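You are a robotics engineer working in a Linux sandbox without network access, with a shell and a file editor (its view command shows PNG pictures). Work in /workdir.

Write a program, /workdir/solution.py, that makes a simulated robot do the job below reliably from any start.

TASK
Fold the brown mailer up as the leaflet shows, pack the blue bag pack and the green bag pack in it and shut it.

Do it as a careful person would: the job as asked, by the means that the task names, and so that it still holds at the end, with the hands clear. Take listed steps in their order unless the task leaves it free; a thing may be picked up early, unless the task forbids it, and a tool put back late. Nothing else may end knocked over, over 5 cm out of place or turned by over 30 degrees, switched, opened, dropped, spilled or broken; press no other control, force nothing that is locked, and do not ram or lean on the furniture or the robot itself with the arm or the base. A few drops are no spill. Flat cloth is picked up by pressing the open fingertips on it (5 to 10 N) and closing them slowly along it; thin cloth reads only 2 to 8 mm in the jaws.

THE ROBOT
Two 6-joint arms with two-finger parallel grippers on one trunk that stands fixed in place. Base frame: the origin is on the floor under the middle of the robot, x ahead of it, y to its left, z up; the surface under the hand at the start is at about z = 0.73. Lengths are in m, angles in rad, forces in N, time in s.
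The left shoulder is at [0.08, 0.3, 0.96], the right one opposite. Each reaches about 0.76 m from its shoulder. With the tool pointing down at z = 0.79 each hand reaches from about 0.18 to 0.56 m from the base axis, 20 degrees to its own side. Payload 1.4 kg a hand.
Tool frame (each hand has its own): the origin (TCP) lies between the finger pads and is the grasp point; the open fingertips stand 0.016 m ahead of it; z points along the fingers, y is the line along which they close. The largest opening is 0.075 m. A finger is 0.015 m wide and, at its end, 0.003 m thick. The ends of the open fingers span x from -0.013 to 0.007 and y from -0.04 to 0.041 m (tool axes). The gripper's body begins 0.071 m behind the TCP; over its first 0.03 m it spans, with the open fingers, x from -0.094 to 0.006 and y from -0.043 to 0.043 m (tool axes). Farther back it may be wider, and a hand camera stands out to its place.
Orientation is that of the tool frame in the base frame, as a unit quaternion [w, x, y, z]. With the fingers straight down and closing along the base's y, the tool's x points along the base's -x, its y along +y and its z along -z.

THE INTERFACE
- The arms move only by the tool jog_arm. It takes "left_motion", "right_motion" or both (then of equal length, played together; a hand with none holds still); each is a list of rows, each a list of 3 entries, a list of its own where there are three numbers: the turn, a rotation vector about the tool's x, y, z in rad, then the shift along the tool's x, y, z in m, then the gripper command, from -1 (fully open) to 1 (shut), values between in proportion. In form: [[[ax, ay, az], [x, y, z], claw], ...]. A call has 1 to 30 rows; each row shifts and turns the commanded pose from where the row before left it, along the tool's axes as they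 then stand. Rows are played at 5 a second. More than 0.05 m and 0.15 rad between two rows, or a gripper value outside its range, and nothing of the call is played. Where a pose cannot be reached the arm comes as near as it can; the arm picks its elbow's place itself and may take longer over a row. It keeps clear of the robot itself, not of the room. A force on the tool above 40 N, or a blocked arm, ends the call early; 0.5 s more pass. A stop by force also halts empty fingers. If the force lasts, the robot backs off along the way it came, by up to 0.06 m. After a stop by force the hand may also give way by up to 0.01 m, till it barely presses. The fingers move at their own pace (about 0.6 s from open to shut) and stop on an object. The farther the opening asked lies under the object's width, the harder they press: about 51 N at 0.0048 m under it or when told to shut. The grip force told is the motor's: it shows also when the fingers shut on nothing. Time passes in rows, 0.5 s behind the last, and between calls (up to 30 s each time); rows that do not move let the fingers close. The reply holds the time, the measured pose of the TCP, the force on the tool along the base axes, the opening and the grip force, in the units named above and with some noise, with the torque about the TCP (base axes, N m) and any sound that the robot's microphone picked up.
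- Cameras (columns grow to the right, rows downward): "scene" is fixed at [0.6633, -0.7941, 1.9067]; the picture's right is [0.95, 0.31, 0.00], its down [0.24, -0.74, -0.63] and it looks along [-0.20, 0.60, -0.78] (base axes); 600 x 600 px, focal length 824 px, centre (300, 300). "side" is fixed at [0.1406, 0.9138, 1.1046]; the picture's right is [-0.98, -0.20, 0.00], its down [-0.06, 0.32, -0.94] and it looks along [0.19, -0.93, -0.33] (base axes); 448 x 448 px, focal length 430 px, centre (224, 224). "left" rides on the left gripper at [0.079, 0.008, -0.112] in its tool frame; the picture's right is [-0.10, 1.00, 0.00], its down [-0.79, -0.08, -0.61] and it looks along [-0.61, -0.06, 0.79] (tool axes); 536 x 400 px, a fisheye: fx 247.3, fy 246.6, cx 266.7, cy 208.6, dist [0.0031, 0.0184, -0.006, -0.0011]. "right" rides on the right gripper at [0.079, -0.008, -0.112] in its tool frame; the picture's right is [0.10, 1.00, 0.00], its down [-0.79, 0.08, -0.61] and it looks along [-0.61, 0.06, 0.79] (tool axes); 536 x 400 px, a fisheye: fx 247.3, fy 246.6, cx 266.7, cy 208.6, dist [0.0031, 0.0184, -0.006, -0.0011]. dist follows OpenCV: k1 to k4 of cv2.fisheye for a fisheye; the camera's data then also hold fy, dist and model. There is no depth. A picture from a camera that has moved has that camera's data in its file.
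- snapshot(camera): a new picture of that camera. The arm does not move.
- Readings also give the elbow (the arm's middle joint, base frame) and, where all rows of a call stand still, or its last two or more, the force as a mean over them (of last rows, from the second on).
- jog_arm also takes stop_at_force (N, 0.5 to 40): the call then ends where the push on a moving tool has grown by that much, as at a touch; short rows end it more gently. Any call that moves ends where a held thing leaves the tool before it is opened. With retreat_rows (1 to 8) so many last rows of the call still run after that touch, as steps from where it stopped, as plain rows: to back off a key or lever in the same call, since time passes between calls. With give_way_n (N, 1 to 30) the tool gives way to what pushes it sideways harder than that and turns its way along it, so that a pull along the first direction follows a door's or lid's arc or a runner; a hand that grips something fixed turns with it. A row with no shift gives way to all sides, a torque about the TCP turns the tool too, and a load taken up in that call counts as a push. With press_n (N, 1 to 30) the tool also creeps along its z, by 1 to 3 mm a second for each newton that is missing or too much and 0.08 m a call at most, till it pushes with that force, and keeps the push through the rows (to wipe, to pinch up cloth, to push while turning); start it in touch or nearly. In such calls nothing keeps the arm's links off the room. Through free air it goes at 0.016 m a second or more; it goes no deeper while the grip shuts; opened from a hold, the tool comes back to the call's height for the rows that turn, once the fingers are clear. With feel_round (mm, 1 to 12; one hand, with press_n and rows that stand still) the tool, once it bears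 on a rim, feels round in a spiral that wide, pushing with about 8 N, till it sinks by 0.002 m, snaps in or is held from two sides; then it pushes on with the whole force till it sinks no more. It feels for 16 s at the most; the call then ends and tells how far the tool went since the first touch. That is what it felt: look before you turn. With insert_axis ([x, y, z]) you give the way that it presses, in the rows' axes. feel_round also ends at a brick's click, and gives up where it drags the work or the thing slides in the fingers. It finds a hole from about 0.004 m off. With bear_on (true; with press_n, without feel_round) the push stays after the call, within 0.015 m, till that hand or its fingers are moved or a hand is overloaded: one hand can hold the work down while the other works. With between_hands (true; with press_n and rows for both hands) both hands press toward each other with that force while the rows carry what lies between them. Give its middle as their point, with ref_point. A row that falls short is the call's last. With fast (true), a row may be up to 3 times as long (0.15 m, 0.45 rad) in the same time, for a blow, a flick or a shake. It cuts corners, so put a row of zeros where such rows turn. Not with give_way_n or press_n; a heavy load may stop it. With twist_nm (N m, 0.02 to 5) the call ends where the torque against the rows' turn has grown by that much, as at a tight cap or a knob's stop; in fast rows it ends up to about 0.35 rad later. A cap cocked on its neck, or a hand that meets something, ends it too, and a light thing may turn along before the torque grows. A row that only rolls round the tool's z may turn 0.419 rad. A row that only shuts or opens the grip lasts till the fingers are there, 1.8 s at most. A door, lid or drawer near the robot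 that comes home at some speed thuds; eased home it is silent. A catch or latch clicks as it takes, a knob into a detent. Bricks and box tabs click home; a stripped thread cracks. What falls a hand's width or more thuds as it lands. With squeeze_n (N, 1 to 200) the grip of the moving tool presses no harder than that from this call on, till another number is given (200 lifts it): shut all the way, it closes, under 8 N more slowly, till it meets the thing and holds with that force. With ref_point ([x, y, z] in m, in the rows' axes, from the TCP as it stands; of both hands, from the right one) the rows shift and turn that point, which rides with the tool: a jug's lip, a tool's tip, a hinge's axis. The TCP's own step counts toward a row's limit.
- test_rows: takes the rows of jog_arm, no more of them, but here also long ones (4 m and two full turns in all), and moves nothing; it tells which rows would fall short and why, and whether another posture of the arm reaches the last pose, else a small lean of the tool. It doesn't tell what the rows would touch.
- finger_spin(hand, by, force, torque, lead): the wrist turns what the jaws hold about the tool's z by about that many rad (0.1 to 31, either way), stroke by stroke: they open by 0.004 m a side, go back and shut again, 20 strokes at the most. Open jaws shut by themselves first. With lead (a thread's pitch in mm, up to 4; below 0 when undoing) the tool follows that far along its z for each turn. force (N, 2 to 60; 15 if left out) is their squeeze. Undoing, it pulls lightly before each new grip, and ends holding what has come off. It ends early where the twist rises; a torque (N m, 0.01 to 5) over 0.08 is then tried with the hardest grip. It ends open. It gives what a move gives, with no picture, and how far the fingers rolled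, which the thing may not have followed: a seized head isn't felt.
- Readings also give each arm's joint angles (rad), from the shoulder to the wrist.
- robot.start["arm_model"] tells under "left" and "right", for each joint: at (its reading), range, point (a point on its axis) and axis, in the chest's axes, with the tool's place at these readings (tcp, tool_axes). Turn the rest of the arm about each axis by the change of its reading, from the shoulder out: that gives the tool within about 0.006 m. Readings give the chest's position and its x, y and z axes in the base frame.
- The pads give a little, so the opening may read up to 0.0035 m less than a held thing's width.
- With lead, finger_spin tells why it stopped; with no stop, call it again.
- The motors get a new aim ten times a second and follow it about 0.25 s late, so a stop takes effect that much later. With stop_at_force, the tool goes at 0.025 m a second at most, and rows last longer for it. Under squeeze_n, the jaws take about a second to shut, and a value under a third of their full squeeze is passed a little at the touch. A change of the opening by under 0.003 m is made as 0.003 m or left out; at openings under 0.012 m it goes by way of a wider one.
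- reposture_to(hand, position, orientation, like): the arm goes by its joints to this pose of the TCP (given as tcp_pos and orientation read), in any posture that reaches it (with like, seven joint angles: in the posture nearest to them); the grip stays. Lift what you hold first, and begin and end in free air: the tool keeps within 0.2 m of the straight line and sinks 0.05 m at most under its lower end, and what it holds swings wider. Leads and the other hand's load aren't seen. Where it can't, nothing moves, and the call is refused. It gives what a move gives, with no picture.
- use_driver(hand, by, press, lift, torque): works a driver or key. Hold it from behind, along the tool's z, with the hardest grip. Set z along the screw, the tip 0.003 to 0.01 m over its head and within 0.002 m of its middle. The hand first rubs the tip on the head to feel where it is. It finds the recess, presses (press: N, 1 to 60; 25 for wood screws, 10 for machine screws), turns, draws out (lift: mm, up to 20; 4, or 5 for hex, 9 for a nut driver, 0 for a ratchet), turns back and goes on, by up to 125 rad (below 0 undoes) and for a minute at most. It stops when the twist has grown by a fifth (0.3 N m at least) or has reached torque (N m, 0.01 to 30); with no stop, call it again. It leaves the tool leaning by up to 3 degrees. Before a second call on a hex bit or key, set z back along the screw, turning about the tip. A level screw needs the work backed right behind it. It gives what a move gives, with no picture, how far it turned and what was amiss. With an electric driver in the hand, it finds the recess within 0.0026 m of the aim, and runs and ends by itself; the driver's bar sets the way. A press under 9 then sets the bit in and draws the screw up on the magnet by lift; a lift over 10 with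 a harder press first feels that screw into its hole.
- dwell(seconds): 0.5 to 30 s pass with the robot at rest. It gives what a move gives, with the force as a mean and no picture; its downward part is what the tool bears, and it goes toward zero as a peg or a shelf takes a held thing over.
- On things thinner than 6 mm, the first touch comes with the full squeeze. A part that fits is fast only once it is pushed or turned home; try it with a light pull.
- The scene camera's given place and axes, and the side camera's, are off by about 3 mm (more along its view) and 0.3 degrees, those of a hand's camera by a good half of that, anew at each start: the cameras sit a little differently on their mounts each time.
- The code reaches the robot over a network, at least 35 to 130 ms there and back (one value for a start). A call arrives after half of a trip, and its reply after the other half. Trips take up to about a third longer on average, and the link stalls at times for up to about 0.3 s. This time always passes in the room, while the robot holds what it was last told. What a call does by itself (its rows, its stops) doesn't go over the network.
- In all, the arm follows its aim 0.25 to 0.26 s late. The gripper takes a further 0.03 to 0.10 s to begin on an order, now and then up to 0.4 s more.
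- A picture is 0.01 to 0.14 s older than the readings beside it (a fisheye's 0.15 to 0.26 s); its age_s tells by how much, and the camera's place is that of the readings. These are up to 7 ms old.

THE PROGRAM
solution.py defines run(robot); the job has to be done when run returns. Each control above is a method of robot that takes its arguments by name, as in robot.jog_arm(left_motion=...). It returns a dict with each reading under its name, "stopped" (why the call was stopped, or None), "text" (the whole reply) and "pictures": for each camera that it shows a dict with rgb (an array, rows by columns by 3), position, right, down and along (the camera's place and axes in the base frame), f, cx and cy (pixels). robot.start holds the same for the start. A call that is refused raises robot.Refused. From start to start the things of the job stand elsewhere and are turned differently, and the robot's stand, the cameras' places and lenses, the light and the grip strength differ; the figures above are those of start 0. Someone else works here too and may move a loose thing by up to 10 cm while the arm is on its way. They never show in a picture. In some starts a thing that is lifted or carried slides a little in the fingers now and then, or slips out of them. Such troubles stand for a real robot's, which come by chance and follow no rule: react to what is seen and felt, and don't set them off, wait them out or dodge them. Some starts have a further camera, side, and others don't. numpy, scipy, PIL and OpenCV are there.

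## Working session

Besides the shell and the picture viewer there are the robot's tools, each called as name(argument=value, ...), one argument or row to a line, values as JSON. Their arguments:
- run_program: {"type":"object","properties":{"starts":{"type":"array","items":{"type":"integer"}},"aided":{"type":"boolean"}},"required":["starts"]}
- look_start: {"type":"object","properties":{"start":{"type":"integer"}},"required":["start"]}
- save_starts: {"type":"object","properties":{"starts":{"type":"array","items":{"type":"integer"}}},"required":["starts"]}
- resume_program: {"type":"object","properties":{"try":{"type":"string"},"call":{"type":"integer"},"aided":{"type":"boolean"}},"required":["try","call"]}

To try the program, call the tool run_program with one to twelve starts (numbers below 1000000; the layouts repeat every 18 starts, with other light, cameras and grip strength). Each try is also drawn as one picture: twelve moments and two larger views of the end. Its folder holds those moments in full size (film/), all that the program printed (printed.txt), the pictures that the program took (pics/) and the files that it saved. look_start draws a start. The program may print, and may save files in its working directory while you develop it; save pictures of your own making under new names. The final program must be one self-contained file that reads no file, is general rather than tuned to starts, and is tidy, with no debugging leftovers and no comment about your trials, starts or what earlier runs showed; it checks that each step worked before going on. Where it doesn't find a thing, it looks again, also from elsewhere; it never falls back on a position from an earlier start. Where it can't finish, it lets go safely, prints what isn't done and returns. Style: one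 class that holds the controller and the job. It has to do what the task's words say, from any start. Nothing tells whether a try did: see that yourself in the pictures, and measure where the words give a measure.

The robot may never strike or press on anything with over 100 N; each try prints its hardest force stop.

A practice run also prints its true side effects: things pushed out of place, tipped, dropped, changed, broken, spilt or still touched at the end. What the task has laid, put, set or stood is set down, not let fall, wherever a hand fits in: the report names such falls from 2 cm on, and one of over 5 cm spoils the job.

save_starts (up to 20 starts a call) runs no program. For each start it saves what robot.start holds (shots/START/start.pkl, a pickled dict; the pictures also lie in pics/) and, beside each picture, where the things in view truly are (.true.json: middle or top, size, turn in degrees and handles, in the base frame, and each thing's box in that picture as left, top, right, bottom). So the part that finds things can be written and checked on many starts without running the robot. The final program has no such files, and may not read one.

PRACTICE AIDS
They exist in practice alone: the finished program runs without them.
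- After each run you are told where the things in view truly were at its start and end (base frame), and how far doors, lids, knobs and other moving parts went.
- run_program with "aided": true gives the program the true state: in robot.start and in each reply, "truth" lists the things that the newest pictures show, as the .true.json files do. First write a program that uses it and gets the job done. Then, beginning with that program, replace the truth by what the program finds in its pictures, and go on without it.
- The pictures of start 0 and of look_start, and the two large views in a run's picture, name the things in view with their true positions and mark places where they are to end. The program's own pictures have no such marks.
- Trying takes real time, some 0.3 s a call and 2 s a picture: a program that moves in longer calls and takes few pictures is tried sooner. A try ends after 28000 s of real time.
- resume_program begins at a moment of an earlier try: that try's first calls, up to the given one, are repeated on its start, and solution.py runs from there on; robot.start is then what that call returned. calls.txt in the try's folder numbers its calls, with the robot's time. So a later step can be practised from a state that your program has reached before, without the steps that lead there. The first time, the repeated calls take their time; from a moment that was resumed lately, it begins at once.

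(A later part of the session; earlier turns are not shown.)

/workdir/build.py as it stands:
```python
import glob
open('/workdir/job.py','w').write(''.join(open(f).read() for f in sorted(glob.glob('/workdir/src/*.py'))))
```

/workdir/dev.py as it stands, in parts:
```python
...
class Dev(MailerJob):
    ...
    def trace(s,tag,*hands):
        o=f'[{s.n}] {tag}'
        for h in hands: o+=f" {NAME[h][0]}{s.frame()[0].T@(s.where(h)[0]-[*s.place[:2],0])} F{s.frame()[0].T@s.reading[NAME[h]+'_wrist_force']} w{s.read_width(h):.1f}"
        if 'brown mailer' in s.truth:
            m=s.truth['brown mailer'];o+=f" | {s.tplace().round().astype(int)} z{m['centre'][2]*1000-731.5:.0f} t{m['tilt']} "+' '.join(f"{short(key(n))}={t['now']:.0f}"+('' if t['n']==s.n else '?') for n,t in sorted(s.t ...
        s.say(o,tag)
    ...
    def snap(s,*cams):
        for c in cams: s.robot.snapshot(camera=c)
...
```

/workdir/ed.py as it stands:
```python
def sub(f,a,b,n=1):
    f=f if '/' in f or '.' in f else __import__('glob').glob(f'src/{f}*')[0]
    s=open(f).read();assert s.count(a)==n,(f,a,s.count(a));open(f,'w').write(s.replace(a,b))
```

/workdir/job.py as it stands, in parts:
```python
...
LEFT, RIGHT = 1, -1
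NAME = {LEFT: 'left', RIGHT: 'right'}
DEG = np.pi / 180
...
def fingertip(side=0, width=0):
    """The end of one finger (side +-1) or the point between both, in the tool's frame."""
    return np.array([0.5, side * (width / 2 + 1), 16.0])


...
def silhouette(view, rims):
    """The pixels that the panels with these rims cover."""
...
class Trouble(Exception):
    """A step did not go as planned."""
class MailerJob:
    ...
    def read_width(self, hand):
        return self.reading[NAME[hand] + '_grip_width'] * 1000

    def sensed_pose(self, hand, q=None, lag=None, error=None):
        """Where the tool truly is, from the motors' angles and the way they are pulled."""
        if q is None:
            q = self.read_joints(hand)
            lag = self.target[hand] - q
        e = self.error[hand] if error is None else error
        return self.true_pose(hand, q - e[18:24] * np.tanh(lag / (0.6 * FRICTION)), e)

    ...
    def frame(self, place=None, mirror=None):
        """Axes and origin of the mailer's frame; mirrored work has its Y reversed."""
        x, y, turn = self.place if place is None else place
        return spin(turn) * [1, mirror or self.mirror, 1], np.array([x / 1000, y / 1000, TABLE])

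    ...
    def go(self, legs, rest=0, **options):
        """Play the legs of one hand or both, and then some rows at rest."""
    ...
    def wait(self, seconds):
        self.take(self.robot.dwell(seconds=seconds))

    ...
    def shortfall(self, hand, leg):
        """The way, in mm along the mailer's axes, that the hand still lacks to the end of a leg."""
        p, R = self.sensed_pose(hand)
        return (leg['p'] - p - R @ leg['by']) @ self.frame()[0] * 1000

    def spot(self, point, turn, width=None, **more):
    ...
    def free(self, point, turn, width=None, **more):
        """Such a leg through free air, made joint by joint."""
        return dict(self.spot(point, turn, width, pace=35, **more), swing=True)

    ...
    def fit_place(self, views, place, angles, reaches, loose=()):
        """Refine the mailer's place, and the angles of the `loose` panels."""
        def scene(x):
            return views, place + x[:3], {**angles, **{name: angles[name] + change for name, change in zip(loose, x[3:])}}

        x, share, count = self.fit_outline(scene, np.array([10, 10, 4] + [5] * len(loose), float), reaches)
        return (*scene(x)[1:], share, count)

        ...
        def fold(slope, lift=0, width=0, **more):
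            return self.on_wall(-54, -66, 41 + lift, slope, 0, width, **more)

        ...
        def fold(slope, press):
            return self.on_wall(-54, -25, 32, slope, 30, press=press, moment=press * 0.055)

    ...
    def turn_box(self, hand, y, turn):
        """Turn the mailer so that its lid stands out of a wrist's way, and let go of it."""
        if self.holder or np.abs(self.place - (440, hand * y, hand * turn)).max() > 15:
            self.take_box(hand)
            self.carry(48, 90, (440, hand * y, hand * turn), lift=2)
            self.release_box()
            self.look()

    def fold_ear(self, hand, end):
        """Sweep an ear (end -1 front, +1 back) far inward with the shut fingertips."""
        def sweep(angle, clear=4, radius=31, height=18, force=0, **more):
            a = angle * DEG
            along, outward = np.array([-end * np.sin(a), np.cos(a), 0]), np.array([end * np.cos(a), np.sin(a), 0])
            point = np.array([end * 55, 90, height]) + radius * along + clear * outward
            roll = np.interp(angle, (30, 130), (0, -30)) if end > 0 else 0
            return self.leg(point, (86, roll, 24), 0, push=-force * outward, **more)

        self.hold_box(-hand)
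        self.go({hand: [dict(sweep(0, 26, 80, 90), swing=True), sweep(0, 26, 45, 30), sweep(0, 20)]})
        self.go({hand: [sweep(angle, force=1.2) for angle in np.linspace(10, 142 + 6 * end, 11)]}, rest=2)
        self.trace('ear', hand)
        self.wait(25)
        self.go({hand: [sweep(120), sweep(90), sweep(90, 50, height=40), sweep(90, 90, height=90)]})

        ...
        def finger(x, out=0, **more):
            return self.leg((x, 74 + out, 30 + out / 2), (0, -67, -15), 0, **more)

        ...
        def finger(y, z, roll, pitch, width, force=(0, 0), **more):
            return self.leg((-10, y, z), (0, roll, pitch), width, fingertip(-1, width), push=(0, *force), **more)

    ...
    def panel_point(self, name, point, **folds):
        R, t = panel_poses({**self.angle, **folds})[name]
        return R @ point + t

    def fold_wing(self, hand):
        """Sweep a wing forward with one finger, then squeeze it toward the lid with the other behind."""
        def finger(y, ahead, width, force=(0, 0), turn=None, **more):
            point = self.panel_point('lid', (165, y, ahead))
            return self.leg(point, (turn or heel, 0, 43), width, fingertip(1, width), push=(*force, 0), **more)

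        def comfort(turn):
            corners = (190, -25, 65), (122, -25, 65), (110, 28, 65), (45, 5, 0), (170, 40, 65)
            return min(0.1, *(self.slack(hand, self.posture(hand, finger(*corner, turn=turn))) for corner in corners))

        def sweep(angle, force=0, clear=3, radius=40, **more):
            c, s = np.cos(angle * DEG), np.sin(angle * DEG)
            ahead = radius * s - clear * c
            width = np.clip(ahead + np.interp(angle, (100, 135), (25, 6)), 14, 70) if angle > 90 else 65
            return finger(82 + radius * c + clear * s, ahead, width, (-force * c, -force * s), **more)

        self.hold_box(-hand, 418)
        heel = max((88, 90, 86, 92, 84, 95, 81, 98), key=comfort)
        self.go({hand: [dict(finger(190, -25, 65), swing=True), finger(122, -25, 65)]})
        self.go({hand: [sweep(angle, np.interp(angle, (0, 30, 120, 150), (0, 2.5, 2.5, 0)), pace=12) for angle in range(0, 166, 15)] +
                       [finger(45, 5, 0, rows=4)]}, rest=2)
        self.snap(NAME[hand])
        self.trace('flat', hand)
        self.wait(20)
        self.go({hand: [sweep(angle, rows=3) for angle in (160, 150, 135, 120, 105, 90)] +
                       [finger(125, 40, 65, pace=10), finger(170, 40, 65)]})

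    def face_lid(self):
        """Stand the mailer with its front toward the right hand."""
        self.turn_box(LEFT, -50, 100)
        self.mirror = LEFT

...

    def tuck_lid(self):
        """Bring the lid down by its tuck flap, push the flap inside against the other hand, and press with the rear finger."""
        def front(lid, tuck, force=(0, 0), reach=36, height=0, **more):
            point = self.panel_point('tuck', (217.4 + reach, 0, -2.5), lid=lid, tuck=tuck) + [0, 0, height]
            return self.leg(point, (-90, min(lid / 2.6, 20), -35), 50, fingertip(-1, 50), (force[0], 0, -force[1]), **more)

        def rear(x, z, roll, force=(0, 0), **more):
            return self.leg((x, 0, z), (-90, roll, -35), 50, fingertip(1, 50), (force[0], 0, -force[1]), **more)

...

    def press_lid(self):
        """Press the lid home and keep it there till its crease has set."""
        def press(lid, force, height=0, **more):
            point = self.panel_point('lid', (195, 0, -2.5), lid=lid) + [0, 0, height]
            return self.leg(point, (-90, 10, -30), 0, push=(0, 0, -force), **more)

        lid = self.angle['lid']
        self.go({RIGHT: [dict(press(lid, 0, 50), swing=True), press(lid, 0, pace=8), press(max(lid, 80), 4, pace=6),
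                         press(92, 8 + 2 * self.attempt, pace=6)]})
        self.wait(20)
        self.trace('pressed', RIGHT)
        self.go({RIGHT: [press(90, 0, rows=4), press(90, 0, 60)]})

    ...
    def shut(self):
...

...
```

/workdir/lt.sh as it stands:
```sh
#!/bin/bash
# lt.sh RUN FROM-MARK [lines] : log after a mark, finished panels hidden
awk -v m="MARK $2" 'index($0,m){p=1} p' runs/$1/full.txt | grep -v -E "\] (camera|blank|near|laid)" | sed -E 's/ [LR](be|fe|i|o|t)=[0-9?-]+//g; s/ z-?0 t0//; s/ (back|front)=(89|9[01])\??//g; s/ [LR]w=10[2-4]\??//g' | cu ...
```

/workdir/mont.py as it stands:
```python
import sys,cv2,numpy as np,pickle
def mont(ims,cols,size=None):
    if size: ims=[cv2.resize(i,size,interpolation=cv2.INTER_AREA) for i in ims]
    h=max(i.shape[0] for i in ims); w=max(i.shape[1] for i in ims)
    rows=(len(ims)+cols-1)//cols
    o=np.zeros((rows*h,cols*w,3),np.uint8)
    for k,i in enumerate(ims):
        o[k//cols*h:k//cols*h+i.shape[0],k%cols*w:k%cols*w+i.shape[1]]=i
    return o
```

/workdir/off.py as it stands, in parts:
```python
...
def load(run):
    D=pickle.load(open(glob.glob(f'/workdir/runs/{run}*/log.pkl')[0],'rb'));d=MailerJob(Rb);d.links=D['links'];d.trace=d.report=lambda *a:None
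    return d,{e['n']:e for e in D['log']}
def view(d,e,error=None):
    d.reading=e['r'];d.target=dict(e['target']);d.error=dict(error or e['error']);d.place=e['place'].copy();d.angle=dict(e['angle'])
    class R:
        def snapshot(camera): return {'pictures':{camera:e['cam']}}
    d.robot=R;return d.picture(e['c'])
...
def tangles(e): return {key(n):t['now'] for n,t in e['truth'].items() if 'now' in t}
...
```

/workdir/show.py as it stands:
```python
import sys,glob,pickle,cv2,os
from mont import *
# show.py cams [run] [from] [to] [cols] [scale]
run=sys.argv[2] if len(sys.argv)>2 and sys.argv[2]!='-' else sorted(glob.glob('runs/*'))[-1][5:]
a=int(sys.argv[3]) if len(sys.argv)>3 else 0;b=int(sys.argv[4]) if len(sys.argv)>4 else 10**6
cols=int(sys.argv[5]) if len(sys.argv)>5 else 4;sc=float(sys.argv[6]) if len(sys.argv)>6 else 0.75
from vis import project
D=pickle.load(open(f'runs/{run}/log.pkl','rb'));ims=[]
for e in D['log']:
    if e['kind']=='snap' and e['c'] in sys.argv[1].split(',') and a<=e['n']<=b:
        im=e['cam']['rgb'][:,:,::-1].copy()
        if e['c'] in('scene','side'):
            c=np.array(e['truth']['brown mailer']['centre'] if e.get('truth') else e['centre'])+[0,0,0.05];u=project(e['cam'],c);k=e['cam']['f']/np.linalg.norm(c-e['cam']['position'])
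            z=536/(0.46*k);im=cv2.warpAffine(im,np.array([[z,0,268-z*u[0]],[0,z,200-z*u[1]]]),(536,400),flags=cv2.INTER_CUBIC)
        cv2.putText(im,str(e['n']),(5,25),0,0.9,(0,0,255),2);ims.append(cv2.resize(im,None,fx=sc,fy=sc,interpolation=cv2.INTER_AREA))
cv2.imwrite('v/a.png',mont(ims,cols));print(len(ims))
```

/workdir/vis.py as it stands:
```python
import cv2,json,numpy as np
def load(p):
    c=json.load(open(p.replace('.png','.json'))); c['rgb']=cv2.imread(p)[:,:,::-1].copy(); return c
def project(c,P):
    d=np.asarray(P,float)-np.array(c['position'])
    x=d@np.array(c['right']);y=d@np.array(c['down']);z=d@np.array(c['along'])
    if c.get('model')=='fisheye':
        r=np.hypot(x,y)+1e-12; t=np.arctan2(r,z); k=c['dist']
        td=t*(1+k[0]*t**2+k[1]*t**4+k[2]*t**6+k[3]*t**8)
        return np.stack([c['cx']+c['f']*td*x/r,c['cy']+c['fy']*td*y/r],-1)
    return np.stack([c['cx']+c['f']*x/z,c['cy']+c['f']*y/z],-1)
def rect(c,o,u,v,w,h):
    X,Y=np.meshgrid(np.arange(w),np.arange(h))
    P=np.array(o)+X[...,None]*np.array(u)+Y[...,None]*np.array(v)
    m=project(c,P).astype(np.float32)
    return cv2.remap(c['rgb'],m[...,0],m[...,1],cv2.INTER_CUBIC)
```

```bash
cd /workdir && grep -E "^\[(207|243|25.|26.)\] (look|ear)" runs/064_start27/full.txt | cut -c1-220; echo; awk '/MARK stand_back_wall/{p=1} p' runs/064_start32/full.txt | sed -E 's/ F\[[^]]*\]//g' | cut -c1-200 | head -64
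```

```text
[207] look [446.  -10.7   7. ] 0.84 477 err [ 3.  -0.7  0. ] t0 back=88(89) Rbe=0(-15)
[243] look [433.6   1.3  -1. ] 0.78 246 err [ 6.6 -0.7  0. ] t0 back=81(80) Rbe=0(-15)
[250] look [431.3   1.5  -0.8] 0.93 249 err [4.3 0.5 0.2] t0 back=80(80) Rfe=88(87) Rbe=0(-15)
[252] ear r[38.2 61.  20.9] F[-2.1  1.6  1.8] w0.0 | [428   2   0] z0 t0 back=74 front=89 Lbe=87 Lfe=89 Rbe=-15 Rfe=87
[257] look [431.5   2.8   0. ] 0.95 282 err [3.5 0.8 0. ] t0 back=74(74) Rbe=-9(-15)
[259] ear r[34.6 65.7 18.7] F[-3.6  1.4  2.8] w0.0 | [428   2   0] z0 t0 back=74 front=89 Lbe=87 Lfe=89 Rbe=-15 Rfe=87
[264] look [431.5   2.7  -0. ] 0.93 271 err [ 3.5  0.7 -0. ] t0 back=74(74) Rbe=-7(-15)
[266] ear r[37.1 64.5 19.1] F[-2.9  1.8  2.3] w0.0 | [429   3   1] z0 t0 back=66 front=89 Lbe=86 Lfe=89 Rbe=-11 Rfe=87

MARK stand_back_wall 140 t=389.9
[143] grip front wall r[-53.8  47.6  37.9] w2.6 | [452   3   6] z-0 t0 back=86 front=80 Lbe=-8? Lfe=-8 Rbe=-15 Rfe=-8
[148] look [433.3   3.   -1.2] 0.85 337 err [ 8.3 -6.  -0.2] t0 back=84(85) Rbe=0(-15)
[150] ear l[-35.7  70.8  17.8] w0.0 | [425   9  -1] z0 t0 back=85 front=89 Lbe=-8 Lfe=145 Rbe=-15 Rfe=-8
[155] look [433.6   2.9  -1. ] 0.86 356 err [ 8.6 -7.1  0. ] t0 back=84(85) Lfe=88(88) Rbe=0(-15)
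MARK fold_ear1-1 155 t=445.8
[157] ear l[33.5 65.6 15.5] w0.0 | [425  10  -1] z-0 t0 back=79 front=89 Lbe=147 Lfe=88 Rbe=-15? Rfe=-8
[162] look [433.    2.6  -0.8] 0.89 385 err [ 8.  -7.4  0.2] t0 back=78(79) Lbe=88(90) Rbe=0(-15)
MARK fold_ear11 162 t=489.1
[168] look [433.4   2.   -0.9] 0.85 650 err [ 8.4 -8.   0.1] t0 back=78(79) Rbe=0(-15)
[171] grip front wall l[-51.5  48.5  33.2] w2.3 | [431   8  -1] z0 t0 back=79 front=88 Lbe=90 Lfe=88 Rbe=-15 Rfe=-8
[176] look [439.    1.   -0.2] 0.84 367 err [ 9.  -7.   0.8] t0 back=78(79) Rbe=0(-15)
[178] ear r[-35.6  69.4  18.1] w0.0 | [430   8  -1] z0 t0 back=79 front=88 Lbe=90 Lfe=88 Rbe=-15 Rfe=150
[183] look [438.4   1.   -0.2] 0.90 383 err [ 8.4 -6.   0.8] t0 back=78(79) Rfe=88(91) Rbe=0(-15)
MARK fold_ear-1-1 183 t=552.4
[185] ear r[36.4 63.7 20.5] w0.0 | [432  12   2] z0 t0 back=89 front=89 Lbe=90 Lfe=88 Rbe=-8 Rfe=91
[190] look [440.9   4.7   2.6] 0.80 395 err [ 8.9 -6.3  0.6] t0 back=89(89) Rbe=88(-8)
MARK fold_ear-11 190 t=595.4
[193] under r[-12.9 192.9  23.1] w0.0 | [429  13   1] z0 t0 back=88 front=90 Lbe=90 Lfe=88 Rbe=-13 Rfe=91 Ri=10 Ro=13 Rt=11
[194] up r[-11.1  91.2  95.4] w30.4 | [429  13   1] z0 t1 back=69 front=90 Lbe=90 Lfe=88 Rbe=-20 Rfe=91 Ri=13 Ro=87 Rt=27
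[197] over r[-7.6 85.4 32.4] w18.8 | [430  13   1] z0 t1 back=64 front=90 Lbe=90 Lfe=88 Rbe=-15 Rfe=89 Ri=65 Ro=89 Rt=96
[198] squeezed r[-5.4 87.6 24.6] w8.6 | [431  13   1] z0 t1 back=62 front=86 Lbe=90 Lfe=88 Rbe=-13 Rfe=90 Ri=111 Ro=90 Rt=69
SOUND 199 click, click
[200] stroked r[-7.9 90.3  9.6] w9.6 | [431  13   1] z0 t0 back=63 front=86 Lbe=90 Lfe=88 Rbe=-12 Rfe=89 Ri=100 Ro=90 Rt=81
[205] look [438.4   4.2   0. ] 0.84 352 err [10.4 -6.8  1. ] t0 back=63(63) Rbe=88(-14) Ro=89(90)
MARK roll_side-1 205 t=625.2
[211] look [435.3   4.6   0.5] 0.85 563 err [ 8.3 -6.4  0.5] t0 back=63(63) Rbe=88(-14)
[214] grip front wall r[-54.6  49.1  36.9] w2.6 | [428  13  -1] z0 t0 back=63 front=89 Lbe=90 Lfe=88 Rbe=-13 Rfe=90 Ri=99 Ro=90 Rt=81
[219] look [437.    3.3  -1.1] 0.88 322 err [ 9.  -6.7  0.9] t0 back=63(63) Rbe=88(-13)
[221] nudged l[70.2 80.4 32.4] w0.0 | [426  12   0] z2 t2 back=72 front=91 Lbe=90 Lfe=88 Rbe=-13? Rfe=90 Ri=98 Ro=90 Rt=81
[225] look [433.9   4.5   0.1] 0.90 339 err [ 7.9 -7.5  0.1] t1 back=72(72) Rbe=88(-28)
[227] nudged l[68.2 79.4 25.5] w0.0 | [423  13   1] z2 t3 back=72 front=91 Lbe=90 Lfe=88 Rbe=-28? Rfe=90 Ri=98 Ro=90 Rt=81
[231] look [432.2   5.9   1.4] 0.82 358 err [ 9.2 -7.1  0.4] t2 back=73(72) Rbe=88(-29)
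[234] under l[ -9.8 192.7  22.3] w0.0 | [428   5  -2] z2 t1 back=72 front=91 Lbe=90 Lfe=88 Li=7 Lo=13 Lt=8 Rbe=-29 Rfe=90 Ri=98 Ro=90 Rt=81
[235] up l[-7.1 89.4 98.1] w30.7 | [428   5  -2] z0 t1 back=72 front=91 Lbe=91 Lfe=90 Li=12 Lo=90 Lt=15 Rbe=-29? Rfe=90 Ri=98 Ro=90 Rt=81
[238] over l[-3.5 79.1 41.8] w20.5 | [428   6  -2] z0 t1 back=72 front=91 Lbe=89 Lfe=90 Li=110 Lo=89 Lt=43 Rbe=-29? Rfe=90 Ri=98 Ro=90 Rt=81
[239] squeezed l[ 0.2 81.9 29.6] w11.2 | [428   6  -2] z0 t1 back=72 front=87 Lbe=90 Lfe=90 Li=124 Lo=90 Lt=50 Rbe=-29? Rfe=89 Ri=98 Ro=90 Rt=81
[241] stroked l[-4.2 78.9 24.9] w26.1 | [428   6  -2] z0 t1 back=73 front=87 Lbe=89 Lfe=89 Li=110 Lo=89 Lt=43 Rbe=-29? Rfe=89 Ri=98 Ro=90 Rt=81
[243] squeezed l[-1.6 83.6 26.8] w8.9 | [428   6  -2] z4 t3 back=74 front=87 Lbe=90 Lfe=90 Li=125 Lo=90 Lt=54 Rbe=-29? Rfe=89 Ri=98 Ro=90 Rt=81
[245] stroked l[-3.7 81.1 18.3] w19.1 | [428   6  -2] z0 t1 back=76 front=84 Lbe=90 Lfe=90 Li=121 Lo=90 Lt=45 Rbe=-29? Rfe=89 Ri=98 Ro=90 Rt=81
[247] squeezed l[-7.7 85.3 20.1] w8.3 | [426   7  -1] z2 t1 back=77 front=89 Lbe=90 Lfe=90 Li=124 Lo=90 Lt=56 Rbe=-29? Rfe=90 Ri=98 Ro=90 Rt=81
[249] stroked l[-10.   86.3  10.7] w11.2 | [426   8  -1] z0 t1 back=78 front=89 Lbe=90 Lfe=90 Li=122 Lo=90 Lt=54 Rbe=-29? Rfe=90 Ri=98 Ro=90 Rt=81
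[251] squeezed l[-8.5 85.9 17.9] w8.3 | [424   8  -1] z8 t8 back=79 front=89 Lbe=90 Lfe=90 Li=124 Lo=90 Lt=56 Rbe=-29? Rfe=90 Ri=98 Ro=90 Rt=81
[253] stroked l[-10.7  87.2   8.9] w9.2 | [424   8  -1] z6 t6 back=80 front=89 Lbe=90 Lfe=90 Li=120 Lo=90 Lt=59 Rbe=-29? Rfe=90 Ri=98 Ro=90 Rt=81
[255] squeezed l[-9.5 88.  17.9] w8.3 | [422  10   0] z0 t0 back=80 front=90 Lbe=90 Lfe=90 Li=123 Lo=90 Lt=57 Rbe=-29? Rfe=90 Ri=98 Ro=90 Rt=81
[257] stroked l[-12.1  89.5   7.5] w8.9 | [422  11   1] z0 t0 back=80 front=90 Lbe=90 Lfe=90 Li=120 Lo=90 Lt=60 Rbe=-29? Rfe=90 Ri=98 Ro=90 Rt=81
[258] WITHDRAW the tabs do not click
[274] look [427.3   9.1   2.2] 0.83 475 err [ 8.3 -5.9  0.2] t0 back=80(80) Lo=50(51) Lt=45(33) Rbe=88(-49)
[277] grip front wall r[-53.3  50.   36.9] w2.6 | [420  15   0] z0 t1 back=80 front=90 Lbe=87 Lfe=88 Li=73 Lo=51? Lt=33? Rbe=-49 Rfe=90 Ri=98 Ro=90 Rt=81
[282] look [434.1   1.6  -1.7] 0.91 247 err [ 8.1 -6.4  0.3] t1 back=80(80) Lt=45(33) Rbe=88(-49)
[284] nudged l[62.2 75.8 31.4] w0.0 | [421  11   1] z2 t2 back=80 front=91 Lbe=87 Lfe=88 Li=73 Lo=57 Lt=33 Rbe=-49? Rfe=90 Ri=98 Ro=90 Rt=81
[288] look [429.8   3.5   1.2] 0.83 298 err [ 8.8 -6.5  0.2] t1 back=81(80) Lt=45(33) Rbe=88(-49)
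[290] nudged l[65.6 78.  31.6] w0.0 | [417  12   3] z2 t2 back=80 front=91 Lbe=87 Lfe=88 Li=73 Lo=57 Lt=33 Rbe=-49? Rfe=90 Ri=98 Ro=90 Rt=81
[294] look [428.7   4.5   1.9] 0.88 293 err [ 9.7 -6.5 -0.1] t1 back=80(80) Lt=45(33) Rbe=88(-49)
[297] astride l[-13.9  66.4  57.1] w66.0 | [420  11   1] z0 t1 back=80 front=91 Lbe=89 Lfe=89 Li=73 Lo=88 Lt=33 Rbe=-49? Rfe=90 Ri=98 Ro=90 Rt=81
[299] over l[-10.9  90.9  22.3] w17.5 | [421  10   1] z0 t0 back=80 front=90 Lbe=90 Lfe=90 Li=122 Lo=90 Lt=54 Rbe=-49? Rfe=90 Ri=98 Ro=90 Rt=81
[300] squeezed l[-8.4 89.  18.9] w8.3 | [420  10   0] z2 t3 back=80 front=90 Lbe=90 Lfe=90 Li=123 Lo=90 Lt=57 Rbe=-49? Rfe=90 Ri=98 Ro=90 Rt=81
[302] stroked l[-10.1  90.1   8.6] w9.2 | [419   9   0] z0 t1 back=80 front=89 Lbe=90 Lfe=90 Li=120 Lo=90 Lt=60 Rbe=-49? Rfe=90 Ri=98 Ro=90 Rt=81
[304] squeezed l[-9.4 88.6 18.8] w8.3 | [419  10   0] z4 t4 back=80 front=89 Lbe=90 Lfe=90 Li=123 Lo=90 Lt=57 Rbe=-49? Rfe=90 Ri=98 Ro=90 Rt=81
[306] stroked l[-10.9  90.    9. ] w9.6 | [418   9  -1] z2 t1 back=80 front=89 Lbe=90 Lfe=90 Li=119 Lo=90 Lt=60 Rbe=-49? Rfe=90 Ri=98 Ro=90 Rt=81
[308] squeezed l[-10.8  89.4  18. ] w8.3 | [417  10   0] z0 t1 back=80 front=90 Lbe=90 Lfe=90 Li=123 Lo=90 Lt=57 Rbe=-49? Rfe=90 Ri=98 Ro=90 Rt=81
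[310] stroked l[-13.7  91.    7.5] w9.2 | [417  10   0] z0 t0 back=81 front=90 Lbe=90 Lfe=90 Li=119 Lo=90 Lt=60 Rbe=-49? Rfe=90 Ri=98 Ro=90 Rt=81
[312] squeezed l[-8.2 89.5 20.2] w8.3 | [416  10   0] z6 t6 back=80 front=90 Lbe=90 Lfe=90 Li=123 Lo=90 Lt=57 Rbe=-49? Rfe=90 Ri=98 Ro=90 Rt=81
[314] stroked l[-10.3  90.6   7.9] w9.6 | [416  10   0] z4 t4 back=80 front=89 Lbe=90 Lfe=90 Li=119 Lo=90 Lt=60 Rbe=-49? Rfe=90 Ri=98 Ro=90 Rt=81
```

```bash
cd /workdir && ./lt.sh 064_start31 green 32 200;  for s in 28 35; do echo == $s; ./lt.sh 064_start$s fold_wing-1 22 200; done
```

```text
MARK green 340 t=890.6
[343] grip front wall r[-54.1  46.3  37.3] F[-0.6  4.7  3. ] w2.6 | [447 -33 -50]
[348] look [422.7   1.5  -1.7] 0.98 222 err [ 4.7 -1.5 -0.7] t0 lid=1(-0)
[351] flat l[ 53.5  45.2 114.4] F[ 5.3  0.3 -1.5] w0.0 | [416   4   0] Lw=5 lid=7
[356] look [417.9   4.8   1.4] 0.97 218 err [ 4.9 -1.2 -0.6] t0 lid=5(2) Lw=4(0)
[359] flat l[ 50.5  51.8 112.1] F[ 4.3  1.6 -0.7] w6.3 | [415   5   1] Lw=172
[364] look [420.    3.7   0.3] 0.73 218 err [ 5.  -1.3 -0.7] t0 lid=3(1)(104)
MARK fold_wing1 364 t=990.3
[370] look [421.4   2.6   0.3] 0.74 379 err [ 6.4 -2.4 -0.7] t0 lid=3(0)
[373] grip front wall l[-53.8  49.1  39.3] F[-3.9  3.3  5.8] w2.6 | [419   3   1]
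[378] look [427.2   6.1   0.4] 0.69 184 err [ 8.2  3.1 -0.6] t0 lid=3(1)
[381] flat r[ 55.7  45.5 117.5] F[ 6.2 -0.5 -0.4] w0.0 | [419   3   1] z2 t1 lid=6 Rw=7
[386] look [424.5   1.5  -0.7] 0.73 184 err [8.5 1.5 0.3] t0 lid=6(2) Rw=3(0)
[389] flat r[ 52.9  45.9 115.7] F[ 6.1 -0.4 -1.4] w0.0 | [416   0   0] z2 t1 lid=7 Rw=8
[394] look [421.7   0.6  -2.3] 0.63 182 err [ 7.7  3.6 -0.3] t0 lid=6(3) Rw=6(4)
[397] flat r[ 56.   49.6 110.4] F[ 5.  -0.4 -1.7] w0.0 | [417   1   1] z2 t2 lid=9 Rw=23
[402] look [420.4  -0.2  -2.6] 0.58 178 err [ 7.4  2.8 -0.6] t0 lid=6(4)(22)
MARK fold_wing-1 402 t=1142.9
[410] look [440.2 -50.6 100.7] 0.53 362 err [ 3.2 -0.6  0.7] t0 lid=6(4)(22)
[412] grip tuck flap r[ 41.9  29.5 198.9] F[0.6 3.1 3.1] w1.9 | [437 -50 101] lid=4 Rw=22
[414] tuck bent r[ 42.2  29.3 162.1] F[0.4 1.2 7.7] w2.2 | [438 -51 100] z14 t14 lid=8 Rw=22 tuck=90
[420] look [445.2 -36.  100.1] 0.63 383 err [3.2 2.  0.1] t0 lid=7(2) tuck=39(48)(22)
MARK crease_tuck 420 t=1202.7
[423] lag 12.9 1.5 r[-14.   -0.9 149.3] F[ 1.3 -0.3  2.4] w50.0 | [444 -46 100] lid=38 Rw=12 tuck=70
[424] lag 12.1 3.5 r[-15.7  -1.2 148.6] F[ 1.  -0.6  4. ] w50.0 | [444 -46 100] lid=39 Rw=12 tuck=69
[425] lag 10.1 5.5 r[-17.   -0.8 146.4] F[ 0.4 -1.5  4.2] w50.0 | [444 -46 100] lid=40 Rw=10 tuck=68
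[427] lowered r[-18.   -1.2 146.4] F[-0.7  0.   3.6] w50.0 l[57.1  0.9 41.9] F[1.4 1.7 3. ] w0.0 | [444 -46 100] lid=41 Rw=10? tuck=67
[432] pushed [ 5.2  3.6 -6.3] r[-14.4  -4.  115.5] F[-10.2   4.4   7. ] w50.3 l[56.9  0.2 40.7] F[7.1 1.9 3.5] w0.0 | [444 -34 102] lid=55 Rw=10? tuck=104
[434] down r[-18.8  -3.9  76.7] F[-4.5 -0.7  4.7] w50.3 l[56.9  0.2 40.7] F[6.6 1.9 3.1] w0.0 | [445 -34 102] lid=66 Rw=10? tuck=116
STOP 435 stopped in row 4 (right hand): the held thing left the tool; the commanded pose is now the measured one []
[438] held r[-57.6   5.9  60.7] F[-2.4  3.5 14.9] w49.6 l[61.   4.9 36.9] F[-0.2 -0.3  1.4] w0.0 | [442 -54 105] lid=90 Rw=10? tuck=90
[445] look [446.  -55.5 103. ] 0.78 291 err [ 4.  -1.5 -2. ] t0 lid=97(90) tuck=100(90)(93)(87)(-28)
== 28
MARK fold_wing-1 353 t=968.0
[361] look [444.  -54.6 102.3] 0.79 349 err [ 1.  -2.6  1.3] t0 lid=-0(-1)
[363] grip tuck flap r[ 54.7  31.  198.3] F[1.6 1.4 4.8] w1.9 | [444 -53 101] tuck=-3
[365] tuck bent r[ 43.   31.9 161.4] F[-0.  -1.1  9.3] w2.1 | [447 -57 103] z12 t12 lid=5 tuck=92
[371] look [449.9 -47.6 101.8] 0.70 378 err [-1.1  3.4  0.8] t0 lid=4(-0) tuck=50(54)
MARK crease_tuck 371 t=1024.1
[374] lag 0.7 1.5 r[-20.2   5.3 136.4] F[ 0.8 -1.3  3.2] w49.9 | [451 -51 101] lid=47 tuck=64
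[376] lowered r[-20.7   5.1 136.1] F[ 1.9 -1.5  2.5] w49.9 l[55.6  1.1 42.5] F[2.7 2.1 3.3] w0.0 | [451 -51 101] lid=47 tuck=64
[381] pushed [ 9.9 -3.5  3.9] r[-19.    2.4 104.7] F[-8.8  1.7  6.9] w50.5 l[55.5 -0.  40.8] F[7.3 0.9 2.5] w0.0 | [452 -46 101] lid=61 tuck=98
[383] down r[-30.5   1.9  70.5] F[-6.4  2.5  9.5] w50.5 l[55.7  0.3 39.9] F[6.9 1.5 2.6] w0.0 | [452 -46 101] lid=81 tuck=80
[386] held r[-64.4  12.4  62.2] F[-2.8  5.1 17.9] w49.8 l[55.2 -0.7 41. ] F[1.6 1.5 2.9] w0.0 | [450 -73 101] lid=87 tuck=37
[391] look [453.9 -71.1 101.7] 0.88 278 err [-0.1 -2.1  0.7] t0 lid=56(54) tuck=45(47)
[394] lag -11.7 1.5 r[-20.    9.  125.4] F[-2.   0.1  4.1] w50.1 | [453 -67 101] lid=55 tuck=52
[396] lowered r[-18.6   8.6 125.5] F[-0.6  0.3  2. ] w49.9 l[59.2  3.2 39.8] F[3.  2.6 2.7] w0.0 | [453 -67 101] lid=56 tuck=52
[401] pushed [ 3.1 -4.7  5. ] r[-11.4   4.  105.4] F[-8.5 -0.1  6.7] w50.5 l[60.5  1.8 33.3] F[9.6 0.7 0.3] w0.0 | [457 -71 103] z10 t11 lid=75 tuck=86
[403] down r[-27.    2.3  70.6] F[-5.9  2.2 10.4] w50.5 l[59.3  3.1 33.2] F[8.1 2.2 2. ] w0.0 | [458 -65 102] lid=83 tuck=74
[406] held r[-61.8  11.8  62.2] F[-2.   5.8 18.5] w49.8 l[57.1  2.1 35.7] F[1.8 0.8 1.6] w0.0 | [456 -91 105] lid=87 tuck=36
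[411] look [458.8 -91.5 105.3] 0.93 260 err [ 0.8 -2.5  0.3] t0 lid=56(54) tuck=46(47)
[414] lag -10.2 1.5 r[-24.1   7.8 120.9] F[-0.9  0.9  2.6] w50.1 | [457 -86 104] lid=58 tuck=52
[416] lowered r[-23.    7.4 119.2] F[-1.6  0.9  1.9] w50.1 l[60.5  0.3 39.2] F[3.9 2.7 2.8] w0.0 | [457 -87 104] lid=59 tuck=53
[421] pushed [10.1 -8.   9.8] r[-21.3   6.8  94.7] F[-7.5  0.7  3.5] w50.5 l[58.6 -0.3 38.3] F[8.1 1.1 3.3] w0.0 | [457 -88 104] lid=70 tuck=87
[423] down r[-28.1   5.9  69.1] F[-6.2  2.9  9.4] w50.4 l[58.6 -0.3 38.3] F[7.3 0.7 2.9] w0.0 | [458 -88 104] lid=83 tuck=74
== 35
MARK fold_wing-1 349 t=970.6
[357] look [437.8 -49.9 100.8] 0.87 341 err [4.8 2.1 0.8] t0 lid=2(-1)
[359] grip tuck flap r[ 53.2  30.1 196.7] F[-1.9  5.   2.9] w1.9 | [433 -52 100]
[361] tuck bent r[ 45.2  31.5 161.5] F[-0.1  3.9 10.2] w2.2 | [434 -57 100] z12 t13 lid=4 tuck=94
[367] look [440.4 -43.3  99.9] 0.96 373 err [5.4 2.7 0.9] t0 lid=3(-1) tuck=52(55)
MARK crease_tuck 367 t=1027.4
[370] lag 1.0 1.5 r[-18.4   2.6 137.2] F[ 0.7 -1.7  1.9] w49.9 | [435 -49 100] lid=47 tuck=65
[372] lowered r[-18.2   2.8 137.2] F[ 0.8 -1.9  0.8] w49.9 l[58.9  0.4 40.8] F[1.4 2.2 3.2] w0.0 | [435 -49 100] lid=47 tuck=64
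[377] pushed [ 8.9 -2.6  2.5] r[-18.    1.9 106.4] F[-11.1   4.    6.2] w50.6 l[58.8 -1.8 40.1] F[7.2 0.8 2.4] w0.0 | [435 -44  99] lid=63 tuck=96
[379] down r[-28.9   1.9  71.5] F[-8.6  3.2 10.9] w50.4 l[59.1 -1.3 39. ] F[6.5 1.3 2.1] w0.0 | [436 -43  99] lid=82 tuck=76
[382] held r[-56.7  12.4  63. ] F[-4.1  5.4 19.4] w49.9 l[58.1 -1.7 39.9] F[0.8 0.7 2.3] w0.0 | [433 -62 101] lid=87 tuck=36
[387] look [440.3 -58.8 100.4] 0.96 301 err [ 5.3  1.2 -0.6] t0 lid=57(54) tuck=45(48)
[390] lag -9.5 1.5 r[-13.7  10.5 128.2] F[-1.4  0.4  3.2] w49.9 | [434 -58 101] lid=56 tuck=51
[392] lowered r[-13.1  10.2 127.9] F[-0.3  0.6  2.2] w49.9 l[60.4  0.1 39.5] F[2.8 1.2 3.5] w0.0 | [434 -58 101] lid=56 tuck=51
[397] pushed [-37.9 -17.3   6.8] r[ 28.5  18.3 106.5] F[-0.7  2.2  1.5] w49.9 l[50.4  3.1 45. ] F[2.8 1.5 2.3] w0.0 | [436 -68 101] lid=54 tuck=51
[399] down r[22.4 16.1 79.1] F[0.6 1.5 5.9] w49.9 l[49.6  4.3 45.2] F[2.  0.8 1.9] w0.0 | [436 -69 101] lid=86 tuck=51
[402] held r[-52.3  15.   65.3] F[-0.9  7.9 21.5] w49.9 l[51.8  1.4 43.8] F[-0.7  0.1  2.2] w0.0 | [ 449 -141  107] lid=87 tuck=40
[407] look [ 459.9 -144.4  107.9] 0.81 248 err [ 5.9 -2.4  0.9] t0 lid=56(54) tuck=44(44)
[410] lag -6.8 1.5 r[-16.    7.6 125. ] F[-0.9 -0.   2.8] w49.9 | [ 453 -140  107] lid=58 tuck=50
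[413] lowered r[-17.8   6.9 123.7] F[-1.2  1.3  2.5] w50.2 l[63.5 -1.2 35.4] F[4.  1.6 2.3] w0.0 | [ 454 -142  107] lid=59 tuck=50
[418] pushed [-35.  -18.5  10.9] r[22.6 18.9 96.7] F[-0.1  0.   3.8] w49.9 l[53.1  3.  45.4] F[2.9 0.9 1.8] w0.0 | [ 456 -151  106] lid=67 tuck=50
[420] down r[19.7 20.2 78.8] F[-2.1  3.1 11.2] w49.7 l[52.5  2.6 46.1] F[3.9 1.  1.6] w0.0 | [ 456 -151  106] lid=86 tuck=48
```

```bash
cd /workdir && cat off.py; python show.py left,right 064_start31 349 397 4 0.6
```

```text
"""offline: rebuild views from a run's log"""
import build,pickle,glob,sys,time
from dev import *
from mont import mont
class Rb: start=dict(pickle.load(open('/workdir/shots/14/start.pkl','rb')));Refused=Exception
def load(run):
    D=pickle.load(open(glob.glob(f'/workdir/runs/{run}*/log.pkl')[0],'rb'));d=MailerJob(Rb);d.links=D['links'];d.trace=d.report=lambda *a:None
    return d,{e['n']:e for e in D['log']}
def view(d,e,error=None):
    d.reading=e['r'];d.target=dict(e['target']);d.error=dict(error or e['error']);d.place=e['place'].copy();d.angle=dict(e['angle'])
    class R:
        def snapshot(camera): return {'pictures':{camera:e['cam']}}
    d.robot=R;return d.picture(e['c'])
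def tplace(e):
    m=e['truth']['brown mailer'];return np.array([m['centre'][0]*1000,m['centre'][1]*1000,wrap(m['yaw']+90)])
def tangles(e): return {key(n):t['now'] for n,t in e['truth'].items() if 'now' in t}
def overlay(d,v,place=None,angle=None,col=(0,255,255)):
    im=v.lens['rgb'][:,:,::-1].copy();P=project(v,d.rims(d.place if place is None else place,angle or d.angle)[0])
    for p in P:
        if np.isfinite(p).all() and np.abs(p).max()<2000: cv2.circle(im,(int(p[0]*8+.5),int(p[1]*8+.5)),5,col,-1,cv2.LINE_AA,3)
    return im
12
```

View /workdir/v/a.png

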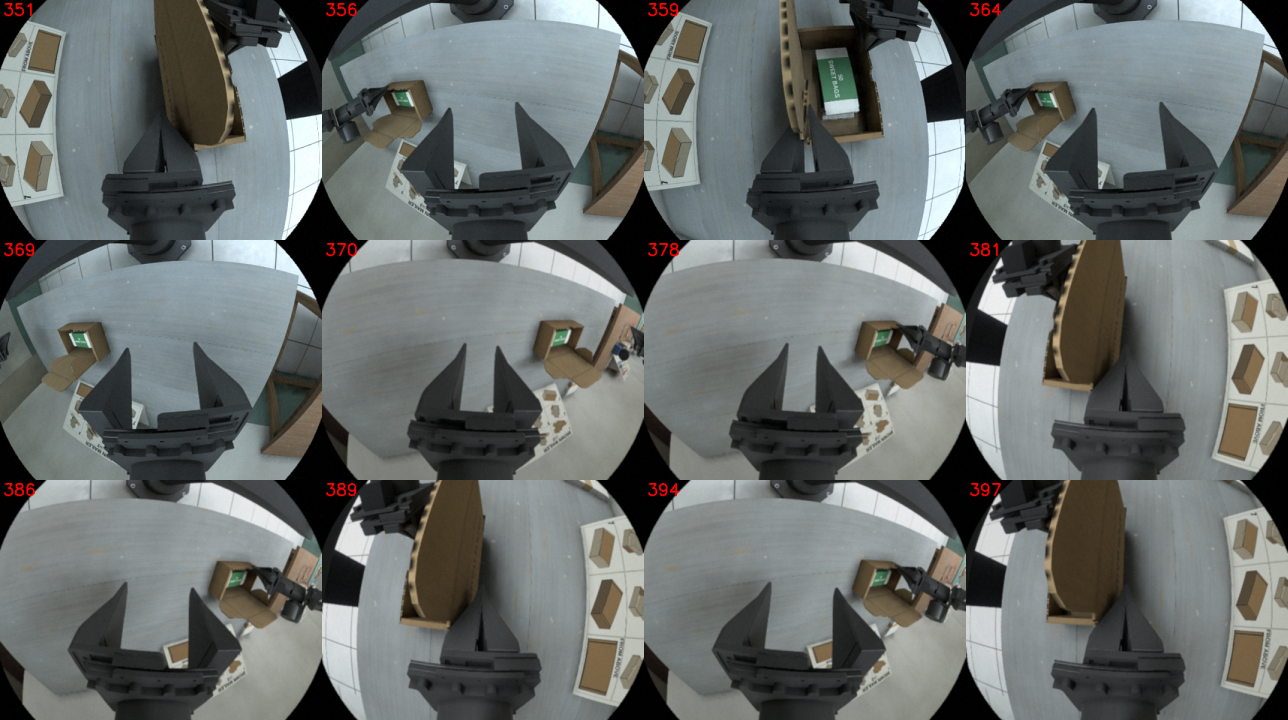

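```bash
cd /workdir && cat > e2.py <<'E'
from ed import sub
sub('1','''        """The way, in mm along the mailer's axes, that the hand still lacks to the end of a leg."""
        p, R = self.sensed_pose(hand)
        return (leg['p'] - p - R @ leg['by']) @ self.frame()[0] * 1000
''','''        """The mm that the hand still lacks to the end of a leg, along the leg's push."""
        (p, R), push = self.sensed_pose(hand), leg['load'][:3]
        return (leg['p'] - p - R @ leg['by']) @ push / np.linalg.norm(push) * 1000

    def insist(self, hand, leg_for, force):
        """Raise a push till the hand gets near the end of its leg, and return that push."""
        for force in force + np.array([0, 1.2, 2.4, 3.6]):
            self.go({hand: leg_for(force)}, rest=1)
            self.trace(f'insist {force:.1f} {self.shortfall(hand, leg_for(force)):.1f}', hand)
            if self.shortfall(hand, leg_for(force)) < 6:
                break
        return force
''')
sub('7','''        self.go({hand: [sweep(angle, np.interp(angle, (0, 30, 120, 150), (0, 2.5, 2.5, 0)), pace=12) for angle in range(0, 166, 15)] +
                       [finger(45, 5, 0, rows=4)]}, rest=2)
        self.snap(NAME[hand])
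        self.trace('flat', hand)
''','''        self.go({hand: [sweep(0, pace=12), sweep(15, 1.5, pace=12)]})
        push = self.insist(hand, lambda force: sweep(32, force, rows=3), 3)
        self.go({hand: [sweep(angle, np.interp(angle, (60, 120, 150), (push, 2.5, 0)), pace=12) for angle in range(45, 166, 15)] +
                       [finger(45, 5, 0, rows=4)]}, rest=2)
        self.snap(NAME[hand])
        self.trace('flat', hand)
        if not 4 < self.read_width(hand) < 12:
            raise Trouble('the wing and the lid are not in the jaws')
''')
sub('6','''        self.go({hand: [dict(sweep(0, 26, 80, 90), swing=True), sweep(0, 26, 45, 30), sweep(0, 20)]})
''','''        room = 34 + 45 / np.tan(self.angle['back'] * DEG) * (end > 0)
        self.go({hand: [dict(sweep(0, room, 80, 90), swing=True), sweep(0, room, 45, 30), sweep(0, room - 8), sweep(0, 14)]})
''')
a=open('src/7_lid.py').read()
i=a.index('    def tuck_lid(self):');j=a.index('    def press_lid(self):')
a=a[:i]+'''    def on_tuck(self, lid, tuck, reach, force=(0, 0), height=0, width=50, **more):
        """The right hand's front finger on the tuck flap, `reach` from its crease, pushing backward and down."""
        point = self.panel_point('tuck', (217.4 + reach, 0, -2.5), lid=lid, tuck=tuck) + [0, 0, height]
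        return self.leg(point, (-90, min(lid / 2.6, 20), -35), width, fingertip(-1, 50), (force[0], 0, -force[1]), **more)

    def crease_lid(self):
        """Bend the lid forward by leaning on its tuck flap."""
        self.face_lid()
        lid, tuck = self.angle['lid'], self.angle['tuck']
        self.go({RIGHT: [dict(self.on_tuck(lid, tuck, 27, height=35), swing=True), self.on_tuck(lid, tuck, 27, pace=8)]})
        self.go({RIGHT: [self.on_tuck(angle, tuck + min((angle - lid) / 2, 12), 24, (0, 2), pace=10)
                         for angle in np.linspace(lid, 50, 7)[1:]]})
        self.insist(RIGHT, lambda force: self.on_tuck(56, tuck + 12, 24, (0, force), rows=3), 2)
        self.wait(12)
        self.snap('right')
        self.trace('lid bent', RIGHT)
        self.go({RIGHT: [self.on_tuck(48, tuck + 5, 24, rows=4), self.on_tuck(36, tuck, 24, width=70, rows=4),
                         self.on_tuck(30, tuck, 24, height=60, width=70)]})

    def tuck_lid(self):
        """Push the tuck flap in over the front wall, against the other hand, and press the lid down with the rear finger."""
        def rear(x, z, roll, force=(0, 0), width=50, **more):
            return self.leg((x, 0, z), (-90, roll, -35), width, fingertip(1, 50), (force[0], 0, -force[1]), **more)

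        def stop(gap, force=0, height=42, **more):
            return self.leg((58 + gap, 0, height), (-90, -66, -10), 0, push=(-force, 0, 0), **more)

        self.face_lid()
        level, most = ((44, 6.5), (41, 7.3), (46, 6), (39, 8), (43, 7))[self.attempt]
        lid, tuck = self.angle['lid'], min(self.angle['tuck'], 80)
        self.go({RIGHT: [dict(self.on_tuck(lid, tuck, 35, height=35), swing=True), self.on_tuck(lid, tuck, 35, pace=8)],
                 LEFT: [dict(stop(60, height=120), swing=True), stop(20), stop(0, pace=6)]})
        self.trace('placed', RIGHT, LEFT)
        shares = np.arange(1, 7) / 6
        push = [self.on_tuck(np.interp(share, (0, 0.6), (lid, level)), tuck + share * (114 - tuck), 35, (most * share, 1.5), rows=2)
                for share in shares]
        self.go({RIGHT: push, LEFT: [stop(0, max(most * share - 2, 0), rows=2) for share in shares]}, rest=1)
        self.snap('right')
        for leg in [push[-1]] + [self.on_tuck(angle, 114, 35, (most, 2.5), rows=4) for angle in (54, 62, 69)]:
            self.go({RIGHT: leg})
            self.trace(f'down {self.shortfall(RIGHT, leg):.1f}', RIGHT, LEFT)
            if not -22 < self.shortfall(RIGHT, leg) < 7:
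                raise Trouble('the tuck flap does not pass inside the front wall')
        self.go({RIGHT: [rear(0, 79, 16, (0, 4), rows=4), rear(-15, 83, 10, (-2, 4), rows=4), rear(-28, 82, 5, (-2, 5), rows=4),
                         rear(-28, 64, 5, (0, 7), rows=5)], LEFT: stop(0, rows=4)})
        self.wait(10)
        self.snap('right')
        self.trace('held', RIGHT, LEFT)
        self.go({RIGHT: [rear(-28, 66, 5, rows=4), rear(-35, 150, 10, width=70)], LEFT: [stop(20, rows=3), stop(60, height=120)]})

'''+a[j:]
open('src/7_lid.py','w').write(a)
sub('9','''        self.fold({'lid': 82, 'tuck': 100}, 22, self.tuck_lid)
        self.fold({'lid': 91, 'tuck': 89}, 6, self.press_lid)''','''        self.fold({'lid': 38, 'tuck': 58}, 16, self.crease_lid)
        self.fold({'lid': 88, 'tuck': 92}, 14, self.tuck_lid)
        self.fold({'lid': 91, 'tuck': 89, ('wing', LEFT): 98, ('wing', RIGHT): 98}, 6, self.press_lid)''')
E
python e2.py && python build.py && grep -n "def face_lid" -A5 job.py && grep -n "def turn_box" -A8 job.py
```

```text
1342:    def face_lid(self):
1343-        """Stand the mailer with its front toward the right hand."""
1344-        self.turn_box(LEFT, -50, 100)
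1345-        self.mirror = LEFT
1346-
1347-    def crease_tuck(self):
1148:    def turn_box(self, hand, y, turn):
1149-        """Turn the mailer so that its lid stands out of a wrist's way, and let go of it."""
1150-        if self.holder or np.abs(self.place - (440, hand * y, hand * turn)).max() > 15:
1151-            self.take_box(hand)
1152-            self.carry(48, 90, (440, hand * y, hand * turn), lift=2)
1153-            self.release_box()
1154-            self.look()
1155-
1156-    def fold_ear(self, hand, end):
```

```bash
cd /workdir && cat > e2.py <<'E'
from ed import sub
sub('6','''        if self.holder or np.abs(self.place - (440, hand * y, hand * turn)).max() > 15:''','''        if self.holder or (np.abs(self.place - (440, hand * y, hand * turn)) > (25, 25, 12)).any():''')
sub('7','''        """Stand the mailer with its front toward the right hand."""
        self.turn_box(LEFT, -50, 100)
''','''        """Stand the mailer with its front toward the right hand, as long as the lid leaves the front wall free."""
        if self.angle['lid'] < 15:
            self.turn_box(LEFT, -50, 100)
''')
E
python e2.py && cat > t13.py <<'E'
"""offline re-evaluation of looks with unknown panels"""
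from off import *
import re
def looks(run):
    d,E=load(run);out=[]
    for l in open(glob.glob(f'runs/{run}*/full.txt')[0]):
        m=re.match(r'\[(\d+)\] look',l)
        if m:
            n=int(m[1]);es=[]
            while E[n]['kind']=='snap' and (not es or es[0]['c']!='scene'): es.insert(0,E[n]);n-=1
            out.append((int(m[1]),es,l))
    return d,out
if __name__=='__main__':
  for run in sys.argv[2:]:
    d,L=looks(run);o=[]
    for n,es,l in L:
        T=tangles(es[-1]);e=es[-1];hold=e['st']['holder']
        if not hold or T.get('back',0)<60 or e['truth']['brown mailer']['tilt']>3: continue
        hand=-hold
        for name in [(sys.argv[1],hand)]:
            if name not in T: continue
            if sys.argv[1].endswith('ear') and T.get(('outer',hand),0)>10: continue
            if sys.argv[1]=='wing' and min(T.get(('outer',h),0) for h in NAME)<80: continue
            views=[view(d,x) for x in es];A={**d.angle,**T};pl=d.fit_place(views,d.place,A,(14,10,7,4))[0]
            def area(a):
                rims=d.rims(pl,{**A,name:a})[0]
                return [(silhouette(v,rims)*v.card).sum()*(np.linalg.norm(v.origin-rims[0])/v.lens['f'])**2 for v in views]
            good=88 if name[0]!='wing' else 103
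            df=np.max([np.sum(area(a)) for a in(-8,0,8,16,24)])-np.sum(area(good))
            o.append(f"{'F' if T[name]>60 else 'u'}{df:.0f}")
    print(run,*o,flush=True)
E
for p in "back ear" "front ear" wing; do echo $p; python t13.py "$p" 064_start27 064_start31 064_start32 064_start33 064_start35 061_start18 061_start21 061_start23 061_start26; done
```

```text
back ear
064_start27 u2291 u2325 F-1045 u1516 u1556 u1666 u1637 u1728 u1756 u1745
064_start31 u2524 u2405 F-964 u1548 u1520 F-523 F-356 F-741
064_start32 u3745 u3713 F-1977 u729 u770 u787 F-3004 F-2401 F-2292
064_start33 u2468 u2461 F-933 u1577 u1534 F-500 F-305 F0 F-282 F-550
064_start35 u2276 u2309 F-1003 u1741 u1777 F-775 F-510 F-755
061_start18 u2250 u2239 F-918 u1760 u1759 F-599 F-384 F-606
061_start21 u2533 u2525 F-1028 u2866 u2817 F-1082 F-648 F-852
061_start23 u2581 u2692 F-917 u1491 u1447 F-624 F-336 F-525
061_start26 u3078 u3103 F-1054 u1664 u1537 F-679 F-465 F-748
front ear
064_start27 u0 F0 F0 u0 F0 F0 F0 F0 F0 F0
064_start31 u3 F0 F0 u0 F0 F0 F0 F0
064_start32 u0 F0 F0 u0 F0 F0 F0 F0 F0
064_start33 u1224 F-115 F-118 u1 F0 F0 F0 F0 F0 F-138
064_start35 u0 F0 F0 u0 F0 F0 F0 F0
061_start18 u1507 F-257 F-267 u41 F-167 F-117 F-109 F-208
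061_start21 u0 F0 F0 u0 F0 F0 F0 F0
061_start23 u794 F0 F0 u0 F0 F0 F0 F0
061_start26 u490 F-4 F0 u12 F0 F0 F0 F0
wing
064_start27
064_start31 u3504 u3547 u2861 F-1254 u1905 u1818 u1501 u373
064_start32
064_start33 u2998 u3013 F-1307 u3334 F-1046
064_start35 u3787 u3549 F-1510 u2833 F-1378
061_start18 u3440 u3838 F195 u2817 F-813
061_start21 u3018 u3436 F-1648 u3062 F-1501
061_start23 u3081 u3535 u314 u642 u487 F-1150 u2680 F-1377
061_start26 u3351 u3390 u1039 u2412 u2348 u1346
```

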